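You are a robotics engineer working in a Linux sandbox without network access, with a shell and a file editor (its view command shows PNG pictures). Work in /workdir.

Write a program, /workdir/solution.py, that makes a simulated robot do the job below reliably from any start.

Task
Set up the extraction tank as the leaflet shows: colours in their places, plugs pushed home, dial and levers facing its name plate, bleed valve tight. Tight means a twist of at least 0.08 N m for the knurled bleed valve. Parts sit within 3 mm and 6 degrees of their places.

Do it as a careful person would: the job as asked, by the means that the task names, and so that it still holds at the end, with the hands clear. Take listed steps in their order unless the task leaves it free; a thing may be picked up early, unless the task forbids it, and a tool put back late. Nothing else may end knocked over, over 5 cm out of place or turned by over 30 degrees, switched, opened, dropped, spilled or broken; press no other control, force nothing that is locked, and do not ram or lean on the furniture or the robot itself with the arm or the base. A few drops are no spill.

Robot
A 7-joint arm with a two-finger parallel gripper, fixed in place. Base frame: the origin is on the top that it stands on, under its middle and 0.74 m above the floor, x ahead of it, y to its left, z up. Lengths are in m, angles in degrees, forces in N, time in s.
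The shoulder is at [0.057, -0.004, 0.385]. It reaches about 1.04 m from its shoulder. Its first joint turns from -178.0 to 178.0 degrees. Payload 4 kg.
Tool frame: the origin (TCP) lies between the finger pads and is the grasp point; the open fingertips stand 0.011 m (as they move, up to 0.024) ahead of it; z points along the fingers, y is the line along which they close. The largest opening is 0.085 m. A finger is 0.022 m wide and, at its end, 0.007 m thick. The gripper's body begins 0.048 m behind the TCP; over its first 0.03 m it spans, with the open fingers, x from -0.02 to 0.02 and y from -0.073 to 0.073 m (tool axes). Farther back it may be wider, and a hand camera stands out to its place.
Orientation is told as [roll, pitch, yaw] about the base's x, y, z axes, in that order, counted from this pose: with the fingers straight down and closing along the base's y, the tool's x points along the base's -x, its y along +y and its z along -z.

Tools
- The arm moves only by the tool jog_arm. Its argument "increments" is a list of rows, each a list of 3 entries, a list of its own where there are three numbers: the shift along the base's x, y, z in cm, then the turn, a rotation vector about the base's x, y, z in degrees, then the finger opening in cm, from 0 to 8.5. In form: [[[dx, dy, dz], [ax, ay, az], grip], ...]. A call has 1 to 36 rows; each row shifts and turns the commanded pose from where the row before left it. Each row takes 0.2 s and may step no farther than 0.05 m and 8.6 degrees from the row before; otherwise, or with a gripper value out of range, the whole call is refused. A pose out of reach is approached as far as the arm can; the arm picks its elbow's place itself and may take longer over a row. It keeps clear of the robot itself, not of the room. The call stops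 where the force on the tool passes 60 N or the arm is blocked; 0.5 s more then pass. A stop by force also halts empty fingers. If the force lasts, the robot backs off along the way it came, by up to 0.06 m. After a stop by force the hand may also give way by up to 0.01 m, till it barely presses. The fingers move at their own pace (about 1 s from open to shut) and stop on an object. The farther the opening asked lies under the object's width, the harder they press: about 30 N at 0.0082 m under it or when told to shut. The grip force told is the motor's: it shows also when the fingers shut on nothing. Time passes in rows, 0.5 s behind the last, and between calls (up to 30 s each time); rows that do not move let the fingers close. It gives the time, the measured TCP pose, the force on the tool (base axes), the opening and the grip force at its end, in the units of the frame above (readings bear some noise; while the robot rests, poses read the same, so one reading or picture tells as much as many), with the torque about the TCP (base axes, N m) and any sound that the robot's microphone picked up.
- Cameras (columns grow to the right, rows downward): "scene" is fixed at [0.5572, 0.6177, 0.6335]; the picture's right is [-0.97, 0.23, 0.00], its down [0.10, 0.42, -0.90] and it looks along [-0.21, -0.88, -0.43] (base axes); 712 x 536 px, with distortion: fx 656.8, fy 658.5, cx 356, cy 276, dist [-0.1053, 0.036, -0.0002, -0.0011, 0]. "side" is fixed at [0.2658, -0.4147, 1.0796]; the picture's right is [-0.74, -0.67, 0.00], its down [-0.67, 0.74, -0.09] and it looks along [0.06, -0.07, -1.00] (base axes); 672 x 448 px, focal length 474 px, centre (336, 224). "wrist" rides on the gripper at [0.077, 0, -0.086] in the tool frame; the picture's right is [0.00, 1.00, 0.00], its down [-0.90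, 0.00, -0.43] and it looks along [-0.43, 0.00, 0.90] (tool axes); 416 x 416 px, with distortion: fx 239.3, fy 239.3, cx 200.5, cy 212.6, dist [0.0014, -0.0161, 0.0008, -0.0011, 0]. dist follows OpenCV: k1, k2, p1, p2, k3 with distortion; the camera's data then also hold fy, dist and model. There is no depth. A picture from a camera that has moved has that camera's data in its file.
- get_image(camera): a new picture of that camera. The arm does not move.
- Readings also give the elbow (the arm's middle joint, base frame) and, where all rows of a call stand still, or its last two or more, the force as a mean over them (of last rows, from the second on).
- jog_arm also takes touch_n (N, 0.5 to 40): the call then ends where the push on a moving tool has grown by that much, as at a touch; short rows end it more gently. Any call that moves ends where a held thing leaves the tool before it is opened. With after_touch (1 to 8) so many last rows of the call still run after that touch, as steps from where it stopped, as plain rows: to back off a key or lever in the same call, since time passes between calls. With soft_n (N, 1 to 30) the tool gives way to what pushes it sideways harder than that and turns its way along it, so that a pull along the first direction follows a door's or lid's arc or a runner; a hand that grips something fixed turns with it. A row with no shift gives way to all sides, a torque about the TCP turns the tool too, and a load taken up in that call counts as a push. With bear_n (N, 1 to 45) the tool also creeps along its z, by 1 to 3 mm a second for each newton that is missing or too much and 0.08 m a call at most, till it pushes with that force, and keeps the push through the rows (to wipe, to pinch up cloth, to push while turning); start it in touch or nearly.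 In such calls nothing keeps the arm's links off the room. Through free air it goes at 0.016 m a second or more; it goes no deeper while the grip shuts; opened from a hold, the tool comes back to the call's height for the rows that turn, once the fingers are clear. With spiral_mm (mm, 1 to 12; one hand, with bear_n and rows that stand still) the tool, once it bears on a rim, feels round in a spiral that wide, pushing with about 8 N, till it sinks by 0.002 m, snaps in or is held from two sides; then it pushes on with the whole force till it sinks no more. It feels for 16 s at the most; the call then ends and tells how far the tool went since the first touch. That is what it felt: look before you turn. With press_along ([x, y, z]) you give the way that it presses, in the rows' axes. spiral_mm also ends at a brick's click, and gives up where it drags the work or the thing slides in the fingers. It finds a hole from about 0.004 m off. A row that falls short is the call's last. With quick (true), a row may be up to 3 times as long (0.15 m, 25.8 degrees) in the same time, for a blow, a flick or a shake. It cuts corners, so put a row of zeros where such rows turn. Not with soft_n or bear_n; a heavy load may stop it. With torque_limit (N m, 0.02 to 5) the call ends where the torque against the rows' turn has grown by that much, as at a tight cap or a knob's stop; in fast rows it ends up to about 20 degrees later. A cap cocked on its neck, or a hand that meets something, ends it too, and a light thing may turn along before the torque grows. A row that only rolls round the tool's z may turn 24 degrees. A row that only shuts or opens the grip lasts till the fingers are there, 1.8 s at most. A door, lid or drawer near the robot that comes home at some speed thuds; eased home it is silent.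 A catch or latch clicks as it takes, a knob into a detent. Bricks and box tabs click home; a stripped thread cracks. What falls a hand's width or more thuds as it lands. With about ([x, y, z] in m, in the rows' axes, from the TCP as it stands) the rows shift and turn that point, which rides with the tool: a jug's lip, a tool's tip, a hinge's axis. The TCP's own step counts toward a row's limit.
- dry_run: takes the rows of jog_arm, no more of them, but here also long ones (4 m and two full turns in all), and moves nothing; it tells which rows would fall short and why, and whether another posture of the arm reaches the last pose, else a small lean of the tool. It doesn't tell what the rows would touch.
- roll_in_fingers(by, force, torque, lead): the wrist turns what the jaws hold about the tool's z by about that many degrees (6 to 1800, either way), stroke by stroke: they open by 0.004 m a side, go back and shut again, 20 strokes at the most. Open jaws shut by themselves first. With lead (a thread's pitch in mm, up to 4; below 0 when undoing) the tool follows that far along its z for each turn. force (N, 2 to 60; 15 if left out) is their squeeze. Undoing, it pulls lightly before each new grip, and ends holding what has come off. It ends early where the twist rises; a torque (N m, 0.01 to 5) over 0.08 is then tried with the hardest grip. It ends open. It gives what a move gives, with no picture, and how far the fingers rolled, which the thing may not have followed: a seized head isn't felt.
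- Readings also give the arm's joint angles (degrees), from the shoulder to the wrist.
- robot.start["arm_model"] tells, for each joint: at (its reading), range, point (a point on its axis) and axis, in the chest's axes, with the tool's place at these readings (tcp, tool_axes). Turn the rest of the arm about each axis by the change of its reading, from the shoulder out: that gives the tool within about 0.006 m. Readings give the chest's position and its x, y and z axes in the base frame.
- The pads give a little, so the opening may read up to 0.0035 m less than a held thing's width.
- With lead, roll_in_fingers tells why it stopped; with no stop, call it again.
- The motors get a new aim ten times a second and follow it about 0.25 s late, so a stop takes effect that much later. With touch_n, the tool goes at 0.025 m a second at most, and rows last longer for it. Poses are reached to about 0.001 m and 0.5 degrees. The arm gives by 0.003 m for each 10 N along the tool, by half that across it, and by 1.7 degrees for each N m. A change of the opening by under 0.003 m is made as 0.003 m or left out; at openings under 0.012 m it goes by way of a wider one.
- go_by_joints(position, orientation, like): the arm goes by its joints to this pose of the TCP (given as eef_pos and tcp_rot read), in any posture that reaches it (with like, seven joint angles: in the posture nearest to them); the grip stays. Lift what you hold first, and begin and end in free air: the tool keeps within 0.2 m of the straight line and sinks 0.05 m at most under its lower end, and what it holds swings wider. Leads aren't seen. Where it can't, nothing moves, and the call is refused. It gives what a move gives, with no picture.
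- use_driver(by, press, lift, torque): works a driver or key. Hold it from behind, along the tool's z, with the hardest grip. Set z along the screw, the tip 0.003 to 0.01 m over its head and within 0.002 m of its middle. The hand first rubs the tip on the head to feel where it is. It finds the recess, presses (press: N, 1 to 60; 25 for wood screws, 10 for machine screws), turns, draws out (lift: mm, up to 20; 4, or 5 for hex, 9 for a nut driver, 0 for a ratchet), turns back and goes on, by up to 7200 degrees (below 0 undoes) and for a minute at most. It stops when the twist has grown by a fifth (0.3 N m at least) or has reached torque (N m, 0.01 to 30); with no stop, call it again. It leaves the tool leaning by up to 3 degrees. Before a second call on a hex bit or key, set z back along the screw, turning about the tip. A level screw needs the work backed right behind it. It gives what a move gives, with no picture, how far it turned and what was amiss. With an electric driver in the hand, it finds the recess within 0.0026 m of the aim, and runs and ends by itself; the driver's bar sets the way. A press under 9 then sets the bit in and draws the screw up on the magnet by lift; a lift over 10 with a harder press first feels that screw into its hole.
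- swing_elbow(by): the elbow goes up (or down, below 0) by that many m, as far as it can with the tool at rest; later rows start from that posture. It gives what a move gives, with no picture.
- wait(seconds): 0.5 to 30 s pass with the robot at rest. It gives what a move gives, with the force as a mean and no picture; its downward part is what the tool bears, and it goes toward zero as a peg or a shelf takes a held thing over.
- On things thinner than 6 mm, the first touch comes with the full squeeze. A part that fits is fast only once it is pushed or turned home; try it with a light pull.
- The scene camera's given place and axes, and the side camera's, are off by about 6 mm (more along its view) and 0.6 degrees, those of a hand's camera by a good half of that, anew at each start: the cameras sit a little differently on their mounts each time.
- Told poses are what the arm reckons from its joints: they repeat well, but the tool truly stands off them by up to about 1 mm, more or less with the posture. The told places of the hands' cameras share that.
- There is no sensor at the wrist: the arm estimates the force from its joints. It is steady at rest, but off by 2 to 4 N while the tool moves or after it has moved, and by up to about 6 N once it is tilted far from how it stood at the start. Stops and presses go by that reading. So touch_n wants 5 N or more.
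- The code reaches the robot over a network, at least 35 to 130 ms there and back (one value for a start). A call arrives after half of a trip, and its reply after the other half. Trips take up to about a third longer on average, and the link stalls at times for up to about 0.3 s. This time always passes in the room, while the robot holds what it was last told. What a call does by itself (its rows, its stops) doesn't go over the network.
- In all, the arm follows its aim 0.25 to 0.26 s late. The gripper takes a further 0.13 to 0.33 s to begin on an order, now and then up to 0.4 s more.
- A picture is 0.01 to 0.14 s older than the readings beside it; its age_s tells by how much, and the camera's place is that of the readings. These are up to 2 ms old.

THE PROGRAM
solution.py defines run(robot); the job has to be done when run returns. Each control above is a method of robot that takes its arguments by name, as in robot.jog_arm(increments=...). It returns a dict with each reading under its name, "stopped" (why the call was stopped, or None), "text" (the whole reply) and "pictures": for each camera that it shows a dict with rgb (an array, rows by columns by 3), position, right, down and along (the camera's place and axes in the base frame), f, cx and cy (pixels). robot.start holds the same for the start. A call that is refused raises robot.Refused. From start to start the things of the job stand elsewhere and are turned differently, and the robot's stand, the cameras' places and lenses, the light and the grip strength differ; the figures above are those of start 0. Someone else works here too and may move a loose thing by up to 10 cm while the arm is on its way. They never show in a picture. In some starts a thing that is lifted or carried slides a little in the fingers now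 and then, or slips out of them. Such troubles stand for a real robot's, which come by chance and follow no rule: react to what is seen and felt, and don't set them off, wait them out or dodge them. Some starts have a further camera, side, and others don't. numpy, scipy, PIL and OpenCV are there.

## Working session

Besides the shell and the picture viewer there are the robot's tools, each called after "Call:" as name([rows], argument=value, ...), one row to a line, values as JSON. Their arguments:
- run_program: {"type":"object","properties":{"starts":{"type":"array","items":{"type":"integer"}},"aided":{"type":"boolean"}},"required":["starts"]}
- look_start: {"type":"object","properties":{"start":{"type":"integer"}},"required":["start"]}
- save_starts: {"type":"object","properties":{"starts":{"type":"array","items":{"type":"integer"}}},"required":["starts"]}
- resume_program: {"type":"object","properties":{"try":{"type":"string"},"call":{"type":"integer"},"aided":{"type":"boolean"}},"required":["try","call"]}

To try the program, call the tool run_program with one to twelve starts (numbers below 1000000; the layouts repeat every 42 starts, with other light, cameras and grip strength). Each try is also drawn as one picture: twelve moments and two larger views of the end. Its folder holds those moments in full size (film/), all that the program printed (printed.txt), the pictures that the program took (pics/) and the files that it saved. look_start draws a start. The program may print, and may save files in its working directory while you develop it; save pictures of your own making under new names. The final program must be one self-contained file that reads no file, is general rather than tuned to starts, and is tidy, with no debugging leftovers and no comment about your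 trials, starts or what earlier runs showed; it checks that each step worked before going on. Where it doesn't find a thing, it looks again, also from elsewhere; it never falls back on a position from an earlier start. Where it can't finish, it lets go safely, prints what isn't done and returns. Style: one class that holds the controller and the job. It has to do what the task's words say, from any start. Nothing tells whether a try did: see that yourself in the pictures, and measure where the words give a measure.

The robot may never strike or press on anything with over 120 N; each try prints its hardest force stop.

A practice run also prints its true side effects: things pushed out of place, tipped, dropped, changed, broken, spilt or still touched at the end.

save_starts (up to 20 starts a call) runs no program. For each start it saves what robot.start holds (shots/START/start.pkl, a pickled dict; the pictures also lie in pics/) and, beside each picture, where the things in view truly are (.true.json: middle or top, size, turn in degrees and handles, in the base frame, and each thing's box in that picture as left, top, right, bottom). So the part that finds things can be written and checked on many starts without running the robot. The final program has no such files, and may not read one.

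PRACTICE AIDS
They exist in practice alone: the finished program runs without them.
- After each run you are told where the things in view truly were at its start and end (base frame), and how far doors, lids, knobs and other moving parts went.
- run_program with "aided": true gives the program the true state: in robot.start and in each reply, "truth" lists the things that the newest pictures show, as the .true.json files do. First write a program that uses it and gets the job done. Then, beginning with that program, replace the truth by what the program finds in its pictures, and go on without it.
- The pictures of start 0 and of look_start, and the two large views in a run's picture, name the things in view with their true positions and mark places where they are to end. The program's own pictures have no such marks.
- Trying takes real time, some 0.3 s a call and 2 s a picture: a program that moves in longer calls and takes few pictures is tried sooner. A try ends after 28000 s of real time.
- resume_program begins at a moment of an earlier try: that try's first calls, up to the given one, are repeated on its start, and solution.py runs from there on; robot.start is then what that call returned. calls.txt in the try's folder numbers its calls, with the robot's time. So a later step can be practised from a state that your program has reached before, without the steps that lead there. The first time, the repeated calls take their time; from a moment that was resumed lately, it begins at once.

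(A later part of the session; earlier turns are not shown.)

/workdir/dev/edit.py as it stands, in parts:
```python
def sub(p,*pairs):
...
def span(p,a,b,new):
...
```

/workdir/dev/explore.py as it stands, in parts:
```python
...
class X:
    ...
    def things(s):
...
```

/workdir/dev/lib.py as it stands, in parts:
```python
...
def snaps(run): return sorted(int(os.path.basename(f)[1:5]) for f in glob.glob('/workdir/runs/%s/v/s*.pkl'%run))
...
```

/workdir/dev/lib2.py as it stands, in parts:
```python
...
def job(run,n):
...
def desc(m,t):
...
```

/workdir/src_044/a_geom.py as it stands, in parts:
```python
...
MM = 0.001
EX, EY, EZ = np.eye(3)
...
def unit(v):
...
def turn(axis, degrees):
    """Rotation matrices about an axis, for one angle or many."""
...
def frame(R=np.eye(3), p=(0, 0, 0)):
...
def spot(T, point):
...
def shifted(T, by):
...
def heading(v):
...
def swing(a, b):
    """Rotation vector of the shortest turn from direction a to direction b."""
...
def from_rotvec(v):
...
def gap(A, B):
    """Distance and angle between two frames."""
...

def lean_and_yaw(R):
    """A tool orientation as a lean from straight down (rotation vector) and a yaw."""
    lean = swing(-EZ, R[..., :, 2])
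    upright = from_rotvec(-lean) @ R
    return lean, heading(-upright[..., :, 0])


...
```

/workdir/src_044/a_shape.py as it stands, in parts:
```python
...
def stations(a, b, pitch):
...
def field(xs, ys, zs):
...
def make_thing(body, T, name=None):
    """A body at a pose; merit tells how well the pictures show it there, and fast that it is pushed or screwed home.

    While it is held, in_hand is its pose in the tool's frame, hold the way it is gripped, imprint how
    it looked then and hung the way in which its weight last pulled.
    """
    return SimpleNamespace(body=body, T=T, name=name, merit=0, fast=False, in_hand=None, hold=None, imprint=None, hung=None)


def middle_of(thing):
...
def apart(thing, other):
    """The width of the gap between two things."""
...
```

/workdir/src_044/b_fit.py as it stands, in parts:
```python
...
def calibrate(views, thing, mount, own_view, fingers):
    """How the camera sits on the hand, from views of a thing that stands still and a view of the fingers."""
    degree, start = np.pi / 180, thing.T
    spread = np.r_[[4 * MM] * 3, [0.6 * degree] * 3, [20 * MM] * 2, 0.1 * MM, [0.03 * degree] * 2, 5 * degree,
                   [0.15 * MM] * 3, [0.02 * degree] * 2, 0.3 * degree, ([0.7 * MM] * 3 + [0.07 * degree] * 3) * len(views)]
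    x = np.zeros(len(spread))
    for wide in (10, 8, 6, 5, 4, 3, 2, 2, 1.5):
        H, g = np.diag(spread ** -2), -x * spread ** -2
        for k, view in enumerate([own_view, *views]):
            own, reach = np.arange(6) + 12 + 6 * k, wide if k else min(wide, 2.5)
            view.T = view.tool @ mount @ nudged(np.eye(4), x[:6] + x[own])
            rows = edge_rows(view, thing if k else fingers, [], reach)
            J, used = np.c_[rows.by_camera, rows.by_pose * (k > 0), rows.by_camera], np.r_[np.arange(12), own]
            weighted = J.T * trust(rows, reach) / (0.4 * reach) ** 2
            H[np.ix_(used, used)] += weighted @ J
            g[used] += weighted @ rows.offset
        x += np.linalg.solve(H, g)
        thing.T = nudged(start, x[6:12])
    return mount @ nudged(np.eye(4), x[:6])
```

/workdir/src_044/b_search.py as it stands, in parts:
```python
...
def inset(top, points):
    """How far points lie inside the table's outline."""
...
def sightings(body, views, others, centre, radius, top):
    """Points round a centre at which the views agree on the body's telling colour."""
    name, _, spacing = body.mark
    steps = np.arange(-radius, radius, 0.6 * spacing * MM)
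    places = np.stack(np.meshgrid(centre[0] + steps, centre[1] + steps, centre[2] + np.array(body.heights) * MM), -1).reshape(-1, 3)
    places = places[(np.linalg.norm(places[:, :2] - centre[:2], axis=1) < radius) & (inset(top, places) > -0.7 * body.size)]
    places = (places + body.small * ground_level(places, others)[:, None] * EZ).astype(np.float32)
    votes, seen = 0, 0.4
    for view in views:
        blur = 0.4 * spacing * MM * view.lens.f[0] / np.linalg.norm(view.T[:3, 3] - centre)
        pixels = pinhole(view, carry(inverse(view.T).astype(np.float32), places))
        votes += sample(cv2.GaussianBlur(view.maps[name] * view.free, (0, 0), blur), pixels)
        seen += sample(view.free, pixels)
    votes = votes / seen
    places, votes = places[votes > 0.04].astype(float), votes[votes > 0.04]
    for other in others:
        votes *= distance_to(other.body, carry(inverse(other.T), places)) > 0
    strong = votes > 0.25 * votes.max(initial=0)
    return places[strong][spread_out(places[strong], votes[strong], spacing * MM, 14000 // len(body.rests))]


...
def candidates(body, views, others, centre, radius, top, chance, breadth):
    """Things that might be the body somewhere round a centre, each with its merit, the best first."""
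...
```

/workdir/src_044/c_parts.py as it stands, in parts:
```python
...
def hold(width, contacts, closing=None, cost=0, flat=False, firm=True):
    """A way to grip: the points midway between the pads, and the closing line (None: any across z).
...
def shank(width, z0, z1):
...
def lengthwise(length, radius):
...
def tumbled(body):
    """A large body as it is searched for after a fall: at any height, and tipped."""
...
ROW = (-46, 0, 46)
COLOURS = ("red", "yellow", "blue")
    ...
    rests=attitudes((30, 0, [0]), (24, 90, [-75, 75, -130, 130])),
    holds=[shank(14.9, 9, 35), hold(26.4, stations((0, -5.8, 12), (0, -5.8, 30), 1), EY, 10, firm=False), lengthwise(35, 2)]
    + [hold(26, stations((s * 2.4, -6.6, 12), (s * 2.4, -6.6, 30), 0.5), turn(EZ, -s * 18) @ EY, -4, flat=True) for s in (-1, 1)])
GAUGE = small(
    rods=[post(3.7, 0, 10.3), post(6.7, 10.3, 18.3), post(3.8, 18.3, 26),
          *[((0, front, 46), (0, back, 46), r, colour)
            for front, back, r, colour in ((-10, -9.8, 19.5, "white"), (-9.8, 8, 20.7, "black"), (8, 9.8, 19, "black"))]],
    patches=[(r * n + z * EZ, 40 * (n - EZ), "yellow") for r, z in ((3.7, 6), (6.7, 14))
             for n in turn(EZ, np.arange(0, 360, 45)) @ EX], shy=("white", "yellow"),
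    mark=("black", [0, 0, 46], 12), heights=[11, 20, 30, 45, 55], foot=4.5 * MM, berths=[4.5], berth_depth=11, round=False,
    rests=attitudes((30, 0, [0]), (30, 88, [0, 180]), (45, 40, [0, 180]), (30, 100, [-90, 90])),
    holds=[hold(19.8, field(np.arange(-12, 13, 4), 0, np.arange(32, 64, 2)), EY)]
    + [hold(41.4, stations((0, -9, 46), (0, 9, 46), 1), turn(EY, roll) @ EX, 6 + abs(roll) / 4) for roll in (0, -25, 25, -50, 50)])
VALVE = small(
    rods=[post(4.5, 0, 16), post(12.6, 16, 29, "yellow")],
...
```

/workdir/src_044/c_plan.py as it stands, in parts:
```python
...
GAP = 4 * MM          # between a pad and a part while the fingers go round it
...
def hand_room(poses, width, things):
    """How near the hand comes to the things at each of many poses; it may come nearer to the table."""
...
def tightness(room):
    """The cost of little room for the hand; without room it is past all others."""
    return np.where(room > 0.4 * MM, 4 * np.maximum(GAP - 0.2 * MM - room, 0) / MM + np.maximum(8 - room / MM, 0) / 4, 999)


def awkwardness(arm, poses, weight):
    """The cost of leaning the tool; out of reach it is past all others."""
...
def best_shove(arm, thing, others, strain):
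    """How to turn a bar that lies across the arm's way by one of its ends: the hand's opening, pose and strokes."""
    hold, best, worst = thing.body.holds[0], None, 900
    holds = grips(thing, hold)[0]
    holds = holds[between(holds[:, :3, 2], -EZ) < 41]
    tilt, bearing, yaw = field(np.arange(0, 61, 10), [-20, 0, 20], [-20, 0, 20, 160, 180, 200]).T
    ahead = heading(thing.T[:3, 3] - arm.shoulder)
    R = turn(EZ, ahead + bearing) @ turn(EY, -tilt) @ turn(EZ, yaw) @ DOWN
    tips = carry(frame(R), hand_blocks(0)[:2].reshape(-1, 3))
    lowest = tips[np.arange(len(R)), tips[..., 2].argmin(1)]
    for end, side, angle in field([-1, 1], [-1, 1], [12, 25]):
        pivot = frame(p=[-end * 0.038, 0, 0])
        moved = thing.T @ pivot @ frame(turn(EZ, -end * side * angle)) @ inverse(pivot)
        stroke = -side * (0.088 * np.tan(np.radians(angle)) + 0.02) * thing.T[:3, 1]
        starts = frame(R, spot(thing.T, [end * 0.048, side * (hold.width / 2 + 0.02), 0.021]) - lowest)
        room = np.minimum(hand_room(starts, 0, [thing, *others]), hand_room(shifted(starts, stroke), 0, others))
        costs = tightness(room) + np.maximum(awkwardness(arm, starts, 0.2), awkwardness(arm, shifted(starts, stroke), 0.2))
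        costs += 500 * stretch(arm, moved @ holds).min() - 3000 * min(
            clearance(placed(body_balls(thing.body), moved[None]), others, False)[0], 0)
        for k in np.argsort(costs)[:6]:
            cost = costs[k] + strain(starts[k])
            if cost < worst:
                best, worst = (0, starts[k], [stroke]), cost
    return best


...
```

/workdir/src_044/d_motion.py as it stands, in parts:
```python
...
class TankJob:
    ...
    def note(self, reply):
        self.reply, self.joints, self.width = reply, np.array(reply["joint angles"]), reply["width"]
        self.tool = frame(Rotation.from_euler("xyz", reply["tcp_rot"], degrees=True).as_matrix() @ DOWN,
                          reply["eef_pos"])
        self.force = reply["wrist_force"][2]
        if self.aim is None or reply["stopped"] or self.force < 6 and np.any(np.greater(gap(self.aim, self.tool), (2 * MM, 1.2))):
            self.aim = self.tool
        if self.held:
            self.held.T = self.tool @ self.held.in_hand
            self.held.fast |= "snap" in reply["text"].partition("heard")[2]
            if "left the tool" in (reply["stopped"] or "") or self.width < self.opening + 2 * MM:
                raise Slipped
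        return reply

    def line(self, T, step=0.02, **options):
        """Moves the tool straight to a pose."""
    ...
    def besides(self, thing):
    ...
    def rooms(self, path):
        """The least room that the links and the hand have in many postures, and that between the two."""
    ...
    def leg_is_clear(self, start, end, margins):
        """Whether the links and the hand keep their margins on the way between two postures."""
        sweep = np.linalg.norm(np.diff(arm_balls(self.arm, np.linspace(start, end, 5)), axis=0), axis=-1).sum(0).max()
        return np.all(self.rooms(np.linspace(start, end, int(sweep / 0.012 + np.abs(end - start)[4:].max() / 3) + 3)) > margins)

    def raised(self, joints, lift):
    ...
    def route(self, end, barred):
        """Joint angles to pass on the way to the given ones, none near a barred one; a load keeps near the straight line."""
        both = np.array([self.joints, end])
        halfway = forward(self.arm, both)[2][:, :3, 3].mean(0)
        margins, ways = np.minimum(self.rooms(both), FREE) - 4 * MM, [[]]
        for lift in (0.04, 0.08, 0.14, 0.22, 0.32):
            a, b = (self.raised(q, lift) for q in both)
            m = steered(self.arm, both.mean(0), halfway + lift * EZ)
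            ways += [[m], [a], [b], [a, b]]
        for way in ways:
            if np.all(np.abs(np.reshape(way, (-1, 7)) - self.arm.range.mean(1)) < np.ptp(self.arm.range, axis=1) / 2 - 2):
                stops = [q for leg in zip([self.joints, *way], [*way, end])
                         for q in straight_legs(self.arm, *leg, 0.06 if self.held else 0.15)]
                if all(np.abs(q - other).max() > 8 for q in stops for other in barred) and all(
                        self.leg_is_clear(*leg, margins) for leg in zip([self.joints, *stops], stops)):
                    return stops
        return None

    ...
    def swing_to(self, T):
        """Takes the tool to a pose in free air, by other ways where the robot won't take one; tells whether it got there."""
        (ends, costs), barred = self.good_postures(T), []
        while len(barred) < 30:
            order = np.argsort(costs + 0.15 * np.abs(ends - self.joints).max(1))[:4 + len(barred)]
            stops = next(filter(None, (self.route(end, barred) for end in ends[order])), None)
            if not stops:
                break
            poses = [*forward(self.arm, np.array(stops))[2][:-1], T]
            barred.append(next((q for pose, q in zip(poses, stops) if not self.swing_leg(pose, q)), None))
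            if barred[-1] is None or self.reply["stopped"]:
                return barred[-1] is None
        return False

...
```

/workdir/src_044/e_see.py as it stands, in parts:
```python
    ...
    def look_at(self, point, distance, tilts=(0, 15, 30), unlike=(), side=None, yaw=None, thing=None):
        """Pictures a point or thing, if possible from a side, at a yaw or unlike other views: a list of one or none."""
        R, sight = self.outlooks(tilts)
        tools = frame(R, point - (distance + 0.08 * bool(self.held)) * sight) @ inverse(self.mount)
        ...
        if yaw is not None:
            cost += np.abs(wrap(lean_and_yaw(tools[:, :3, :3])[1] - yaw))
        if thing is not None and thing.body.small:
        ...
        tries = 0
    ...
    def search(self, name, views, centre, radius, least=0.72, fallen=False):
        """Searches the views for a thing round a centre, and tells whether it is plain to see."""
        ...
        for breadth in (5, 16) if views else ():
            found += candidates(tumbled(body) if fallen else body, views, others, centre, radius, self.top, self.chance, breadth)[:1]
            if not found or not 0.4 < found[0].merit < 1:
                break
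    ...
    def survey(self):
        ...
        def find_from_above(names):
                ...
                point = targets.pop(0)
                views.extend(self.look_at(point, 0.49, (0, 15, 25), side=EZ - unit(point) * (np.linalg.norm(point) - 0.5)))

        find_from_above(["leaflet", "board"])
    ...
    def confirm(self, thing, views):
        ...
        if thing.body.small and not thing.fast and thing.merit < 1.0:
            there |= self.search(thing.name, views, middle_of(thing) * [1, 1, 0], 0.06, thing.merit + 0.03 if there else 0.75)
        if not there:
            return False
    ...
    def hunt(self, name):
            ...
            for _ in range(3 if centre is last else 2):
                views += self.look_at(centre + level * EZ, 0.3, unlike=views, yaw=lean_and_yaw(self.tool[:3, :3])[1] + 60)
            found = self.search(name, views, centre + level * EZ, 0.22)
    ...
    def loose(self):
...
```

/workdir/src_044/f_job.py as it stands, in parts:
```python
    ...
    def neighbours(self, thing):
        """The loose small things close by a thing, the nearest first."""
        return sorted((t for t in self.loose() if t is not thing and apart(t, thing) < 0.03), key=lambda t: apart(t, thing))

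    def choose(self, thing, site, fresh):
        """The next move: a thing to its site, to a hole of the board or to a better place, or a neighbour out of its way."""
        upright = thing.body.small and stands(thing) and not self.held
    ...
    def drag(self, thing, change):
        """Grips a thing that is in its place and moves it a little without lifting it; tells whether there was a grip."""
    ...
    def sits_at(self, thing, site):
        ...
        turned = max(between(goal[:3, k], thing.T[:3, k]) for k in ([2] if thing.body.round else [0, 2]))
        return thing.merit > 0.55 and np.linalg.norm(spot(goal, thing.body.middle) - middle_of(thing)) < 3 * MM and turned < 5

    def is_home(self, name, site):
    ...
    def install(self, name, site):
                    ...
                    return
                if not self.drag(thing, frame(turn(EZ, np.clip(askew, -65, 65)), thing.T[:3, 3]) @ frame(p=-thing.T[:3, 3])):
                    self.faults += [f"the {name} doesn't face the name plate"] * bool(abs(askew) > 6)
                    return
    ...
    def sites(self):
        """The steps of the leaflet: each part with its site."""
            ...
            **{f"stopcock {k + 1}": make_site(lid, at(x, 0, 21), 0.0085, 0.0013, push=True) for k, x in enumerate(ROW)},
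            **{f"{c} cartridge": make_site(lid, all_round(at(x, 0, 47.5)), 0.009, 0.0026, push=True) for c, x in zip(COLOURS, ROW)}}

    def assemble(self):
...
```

```bash
cd /workdir; export OMP_NUM_THREADS=1; python - <<'E'
import sys; sys.path.insert(0,'dev')
from edit import sub,span
span('src/a_geom.py','def lean_and_yaw(',None,'''def yaw_of(R):
    """The yaw of a tool orientation once its lean from straight down is taken out."""
    upright = from_rotvec(-swing(-EZ, R[..., :, 2])) @ R
    return heading(-upright[..., :, 0])
''')
sub('src/e_see.py',('lean_and_yaw(tools[:, :3, :3])[1]','yaw_of(tools[:, :3, :3])'),('lean_and_yaw(self.tool[:3, :3])[1]','yaw_of(self.tool[:3, :3])'),
('''            found += candidates(tumbled(body) if fallen else body, views, others, centre, radius, self.top, self.chance, breadth)[:1]
''','''            sought = tumbled(body) if fallen else body
            found += candidates(sought, views, others, centre, radius, self.top, self.chance, breadth)[:1]
'''),
('''                views.extend(self.look_at(point, 0.49, (0, 15, 25), side=EZ - unit(point) * (np.linalg.norm(point) - 0.5)))
''','''                side = EZ - unit(point) * (np.linalg.norm(point) - 0.5)
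                views.extend(self.look_at(point, 0.49, (0, 15, 25), side=side))
'''),
('''            there |= self.search(thing.name, views, middle_of(thing) * [1, 1, 0], 0.06, thing.merit + 0.03 if there else 0.75)
''','''            least = thing.merit + 0.03 if there else 0.75
            there |= self.search(thing.name, views, middle_of(thing) * [1, 1, 0], 0.06, least)
'''))
sub('src/a_shape.py',('fast=False, in_hand=None, hold=None','fast=False,\n                           in_hand=None, hold=None'))
sub('src/b_fit.py',('0.3 * degree, ([0.7 * MM]','0.3 * degree,\n                   ([0.7 * MM]'))
sub('src/b_search.py',
('''    places = np.stack(np.meshgrid(centre[0] + steps, centre[1] + steps, centre[2] + np.array(body.heights) * MM), -1).reshape(-1, 3)
    places = places[(np.linalg.norm(places[:, :2] - centre[:2], axis=1) < radius) & (inset(top, places) > -0.7 * body.size)]
''','''    places = centre + field(steps, steps, np.array(body.heights) * MM)
    places = places[np.linalg.norm(places[:, :2] - centre[:2], axis=1) < radius]
    places = places[inset(top, places) > -0.7 * body.size]
'''))
sub('src/c_parts.py',
('''    holds=[shank(14.9, 9, 35), hold(26.4, stations((0, -5.8, 12), (0, -5.8, 30), 1), EY, 10, firm=False), lengthwise(35, 2)]
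    + [hold(26, stations((s * 2.4, -6.6, 12), (s * 2.4, -6.6, 30), 0.5), turn(EZ, -s * 18) @ EY, -4, flat=True) for s in (-1, 1)])
''','''    holds=[shank(14.9, 9, 35), hold(26.4, stations((0, -5.8, 12), (0, -5.8, 30), 1), EY, 10, firm=False),
           lengthwise(35, 2)]
    + [hold(26, stations((s * 2.4, -6.6, 12), (s * 2.4, -6.6, 30), 0.5), turn(EZ, -s * 18) @ EY, -4, flat=True)
       for s in (-1, 1)])
'''),
('''shy=("white", "yellow"),
    mark=("black", [0, 0, 46], 12), heights=[11, 20, 30, 45, 55], foot=4.5 * MM, berths=[4.5], berth_depth=11, round=False,''',
'''shy=("white", "yellow"), round=False,
    mark=("black", [0, 0, 46], 12), heights=[11, 20, 30, 45, 55], foot=4.5 * MM, berths=[4.5], berth_depth=11,'''),
('6 + abs(roll) / 4) for roll in','6 + abs(roll) / 4)\n       for roll in'))
sub('src/c_plan.py',
('''    return np.where(room > 0.4 * MM, 4 * np.maximum(GAP - 0.2 * MM - room, 0) / MM + np.maximum(8 - room / MM, 0) / 4, 999)
''','''    cost = 4 * np.maximum(GAP - 0.2 * MM - room, 0) / MM + np.maximum(8 - room / MM, 0) / 4
    return np.where(room > 0.4 * MM, cost, 999)
'''),
('''        room = np.minimum(hand_room(starts, 0, [thing, *others]), hand_room(shifted(starts, stroke), 0, others))
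        costs = tightness(room) + np.maximum(awkwardness(arm, starts, 0.2), awkwardness(arm, shifted(starts, stroke), 0.2))
''','''        stops = shifted(starts, stroke)
        room = np.minimum(hand_room(starts, 0, [thing, *others]), hand_room(stops, 0, others))
        costs = tightness(room) + np.maximum(awkwardness(arm, starts, 0.2), awkwardness(arm, stops, 0.2))
'''))
sub('src/d_motion.py',
('''        if self.aim is None or reply["stopped"] or self.force < 6 and np.any(np.greater(gap(self.aim, self.tool), (2 * MM, 1.2))):
''','''        astray = self.aim is None or self.force < 6 and np.any(np.greater(gap(self.aim, self.tool), (2 * MM, 1.2)))
        if astray or reply["stopped"]:
'''),
('''        return np.all(self.rooms(np.linspace(start, end, int(sweep / 0.012 + np.abs(end - start)[4:].max() / 3) + 3)) > margins)
''','''        steps = int(sweep / 0.012 + np.abs(end - start)[4:].max() / 3) + 3
        return np.all(self.rooms(np.linspace(start, end, steps)) > margins)
'''),
('"""Joint angles to pass on the way to the given ones, none near a barred one; a load keeps near the straight line."""','"""Postures on the way to the given one, none near a barred one; a load keeps near the straight line."""'),
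('"""Takes the tool to a pose in free air, by other ways where the robot won\'t take one; tells whether it got there."""','"""Takes the tool to a pose in free air, by another way if one is refused; tells whether it got there."""'))
sub('src/f_job.py',
('''        return sorted((t for t in self.loose() if t is not thing and apart(t, thing) < 0.03), key=lambda t: apart(t, thing))
''','''        near = [other for other in self.loose() if other is not thing and apart(other, thing) < 0.03]
        return sorted(near, key=lambda other: apart(other, thing))
'''),
('"""The next move: a thing to its site, to a hole of the board or to a better place, or a neighbour out of its way."""','"""The next move: a thing to its site, to the board or to a better place, or a neighbour out of its way."""'),
('''        return thing.merit > 0.55 and np.linalg.norm(spot(goal, thing.body.middle) - middle_of(thing)) < 3 * MM and turned < 5
''','''        off = np.linalg.norm(spot(goal, thing.body.middle) - middle_of(thing))
        return thing.merit > 0.55 and off < 3 * MM and turned < 5
'''),
('''                if not self.drag(thing, frame(turn(EZ, np.clip(askew, -65, 65)), thing.T[:3, 3]) @ frame(p=-thing.T[:3, 3])):
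''','''                twist = frame(turn(EZ, np.clip(askew, -65, 65)), thing.T[:3, 3]) @ frame(p=-thing.T[:3, 3])
                if not self.drag(thing, twist):
'''),
('0.009, 0.0026, push=True) for c, x in zip(COLOURS, ROW)}}','0.009, 0.0026, push=True)\n               for c, x in zip(COLOURS, ROW)}}'))
E
cat src/*.py > solution.py; python - <<'E'
import ast,re,builtins,symtable
s=open('/workdir/solution.py').read(); g={}; exec(compile(s,'s','exec'),g)
def walk(t):
    for y in t.get_symbols():
        if y.is_global() and y.is_referenced() and y.get_name() not in g and not hasattr(builtins,y.get_name()): print('undefined',t.get_name(),y.get_name())
        if t.get_type()=='function' and y.is_local() and not y.is_referenced() and y.get_name()!='_' and not any(y.get_name() in [q.get_name() for q in c.get_symbols()] for c in t.get_children()): print('unused local',t.get_name(),y.get_name())
    for c in t.get_children(): walk(c)
walk(symtable.symtable(s,'s','exec')); print(max(map(len,s.split('\n'))))
E
python dev/t49.py | head -3; python - <<'E'
exec(open('/workdir/dev/lib2.py').read())
j=job('041_start186',[n for n in snaps('041_start186') if n>=181][0]); t=j.things['lid']; s=best_shove(j.arm,t,j.besides(t),j.strain); print(s and s[2], yaw_of(j.tool[:3,:3]), [n.name for n in j.neighbours(j.things['gauge'])], desc(j.choose(t,j.sites()['lid'],True),t))
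E
```

```text
undefined top s
undefined top front
undefined top back
undefined top r
undefined top colour
undefined top z
undefined top n
undefined top roll
undefined top y
undefined top x
undefined top a
undefined top b
undefined top c
undefined top k
undefined top radius
undefined top step
unused local skin_of colour
unused local skin_of area
unused local skin_of outward
unused local genexpr .0
unused local hand_blocks quad
unused local hand_blocks s
unused local genexpr .0
unused local fit others
unused local support thing
unused local support others
unused local genexpr .0
unused local genexpr .0
unused local colour_maps hue
unused local genexpr .0
unused local genexpr .0
unused local genexpr .0
unused local obscurity others
unused local obscurity points
unused local holes_for radius
unused local candidates small
unused local genexpr .0
unused local hand_balls pitch
unused local halo colour
unused local leaflet lean
unused local genexpr .0
unused local besides thing
unused local genexpr .0
unused local genexpr .0
unused local genexpr .0
unused local genexpr .0
unused local genexpr .0
unused local genexpr .0
unused local genexpr .0
unused local genexpr .0
unused local genexpr .0
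unused local genexpr .0
unused local genexpr .0
unused local check_load loose
unused local genexpr .0
unused local berths_for taken
unused local genexpr .0
unused local genexpr .0
unused local genexpr .0
unused local genexpr .0
unused local genexpr .0
unused local genexpr .0
unused local sites rack
unused local genexpr .0
122
tool in tank [ -3.6874  -0.0925 145.2817] rack [  0.4304  -0.0785 -15.0183]
5.0924437046051025
0.73 sup 0.43 [ 0.1273 13.0194 41.867 ] [  -1.3584   76.3554 -159.0764] 51.254161371315966
[array([-0.0383,  0.0475,  0.0005])] -87.23683861860037 [] none
```

```bash
cd /workdir; rm -rf src_045; cp -r src src_045; cp solution.py final_045.py; md5sum solution.py; grep -c "Spy\|pickle" solution.py
```

```text
302865fd4210bd2542883582257c2bdd  solution.py
0
```

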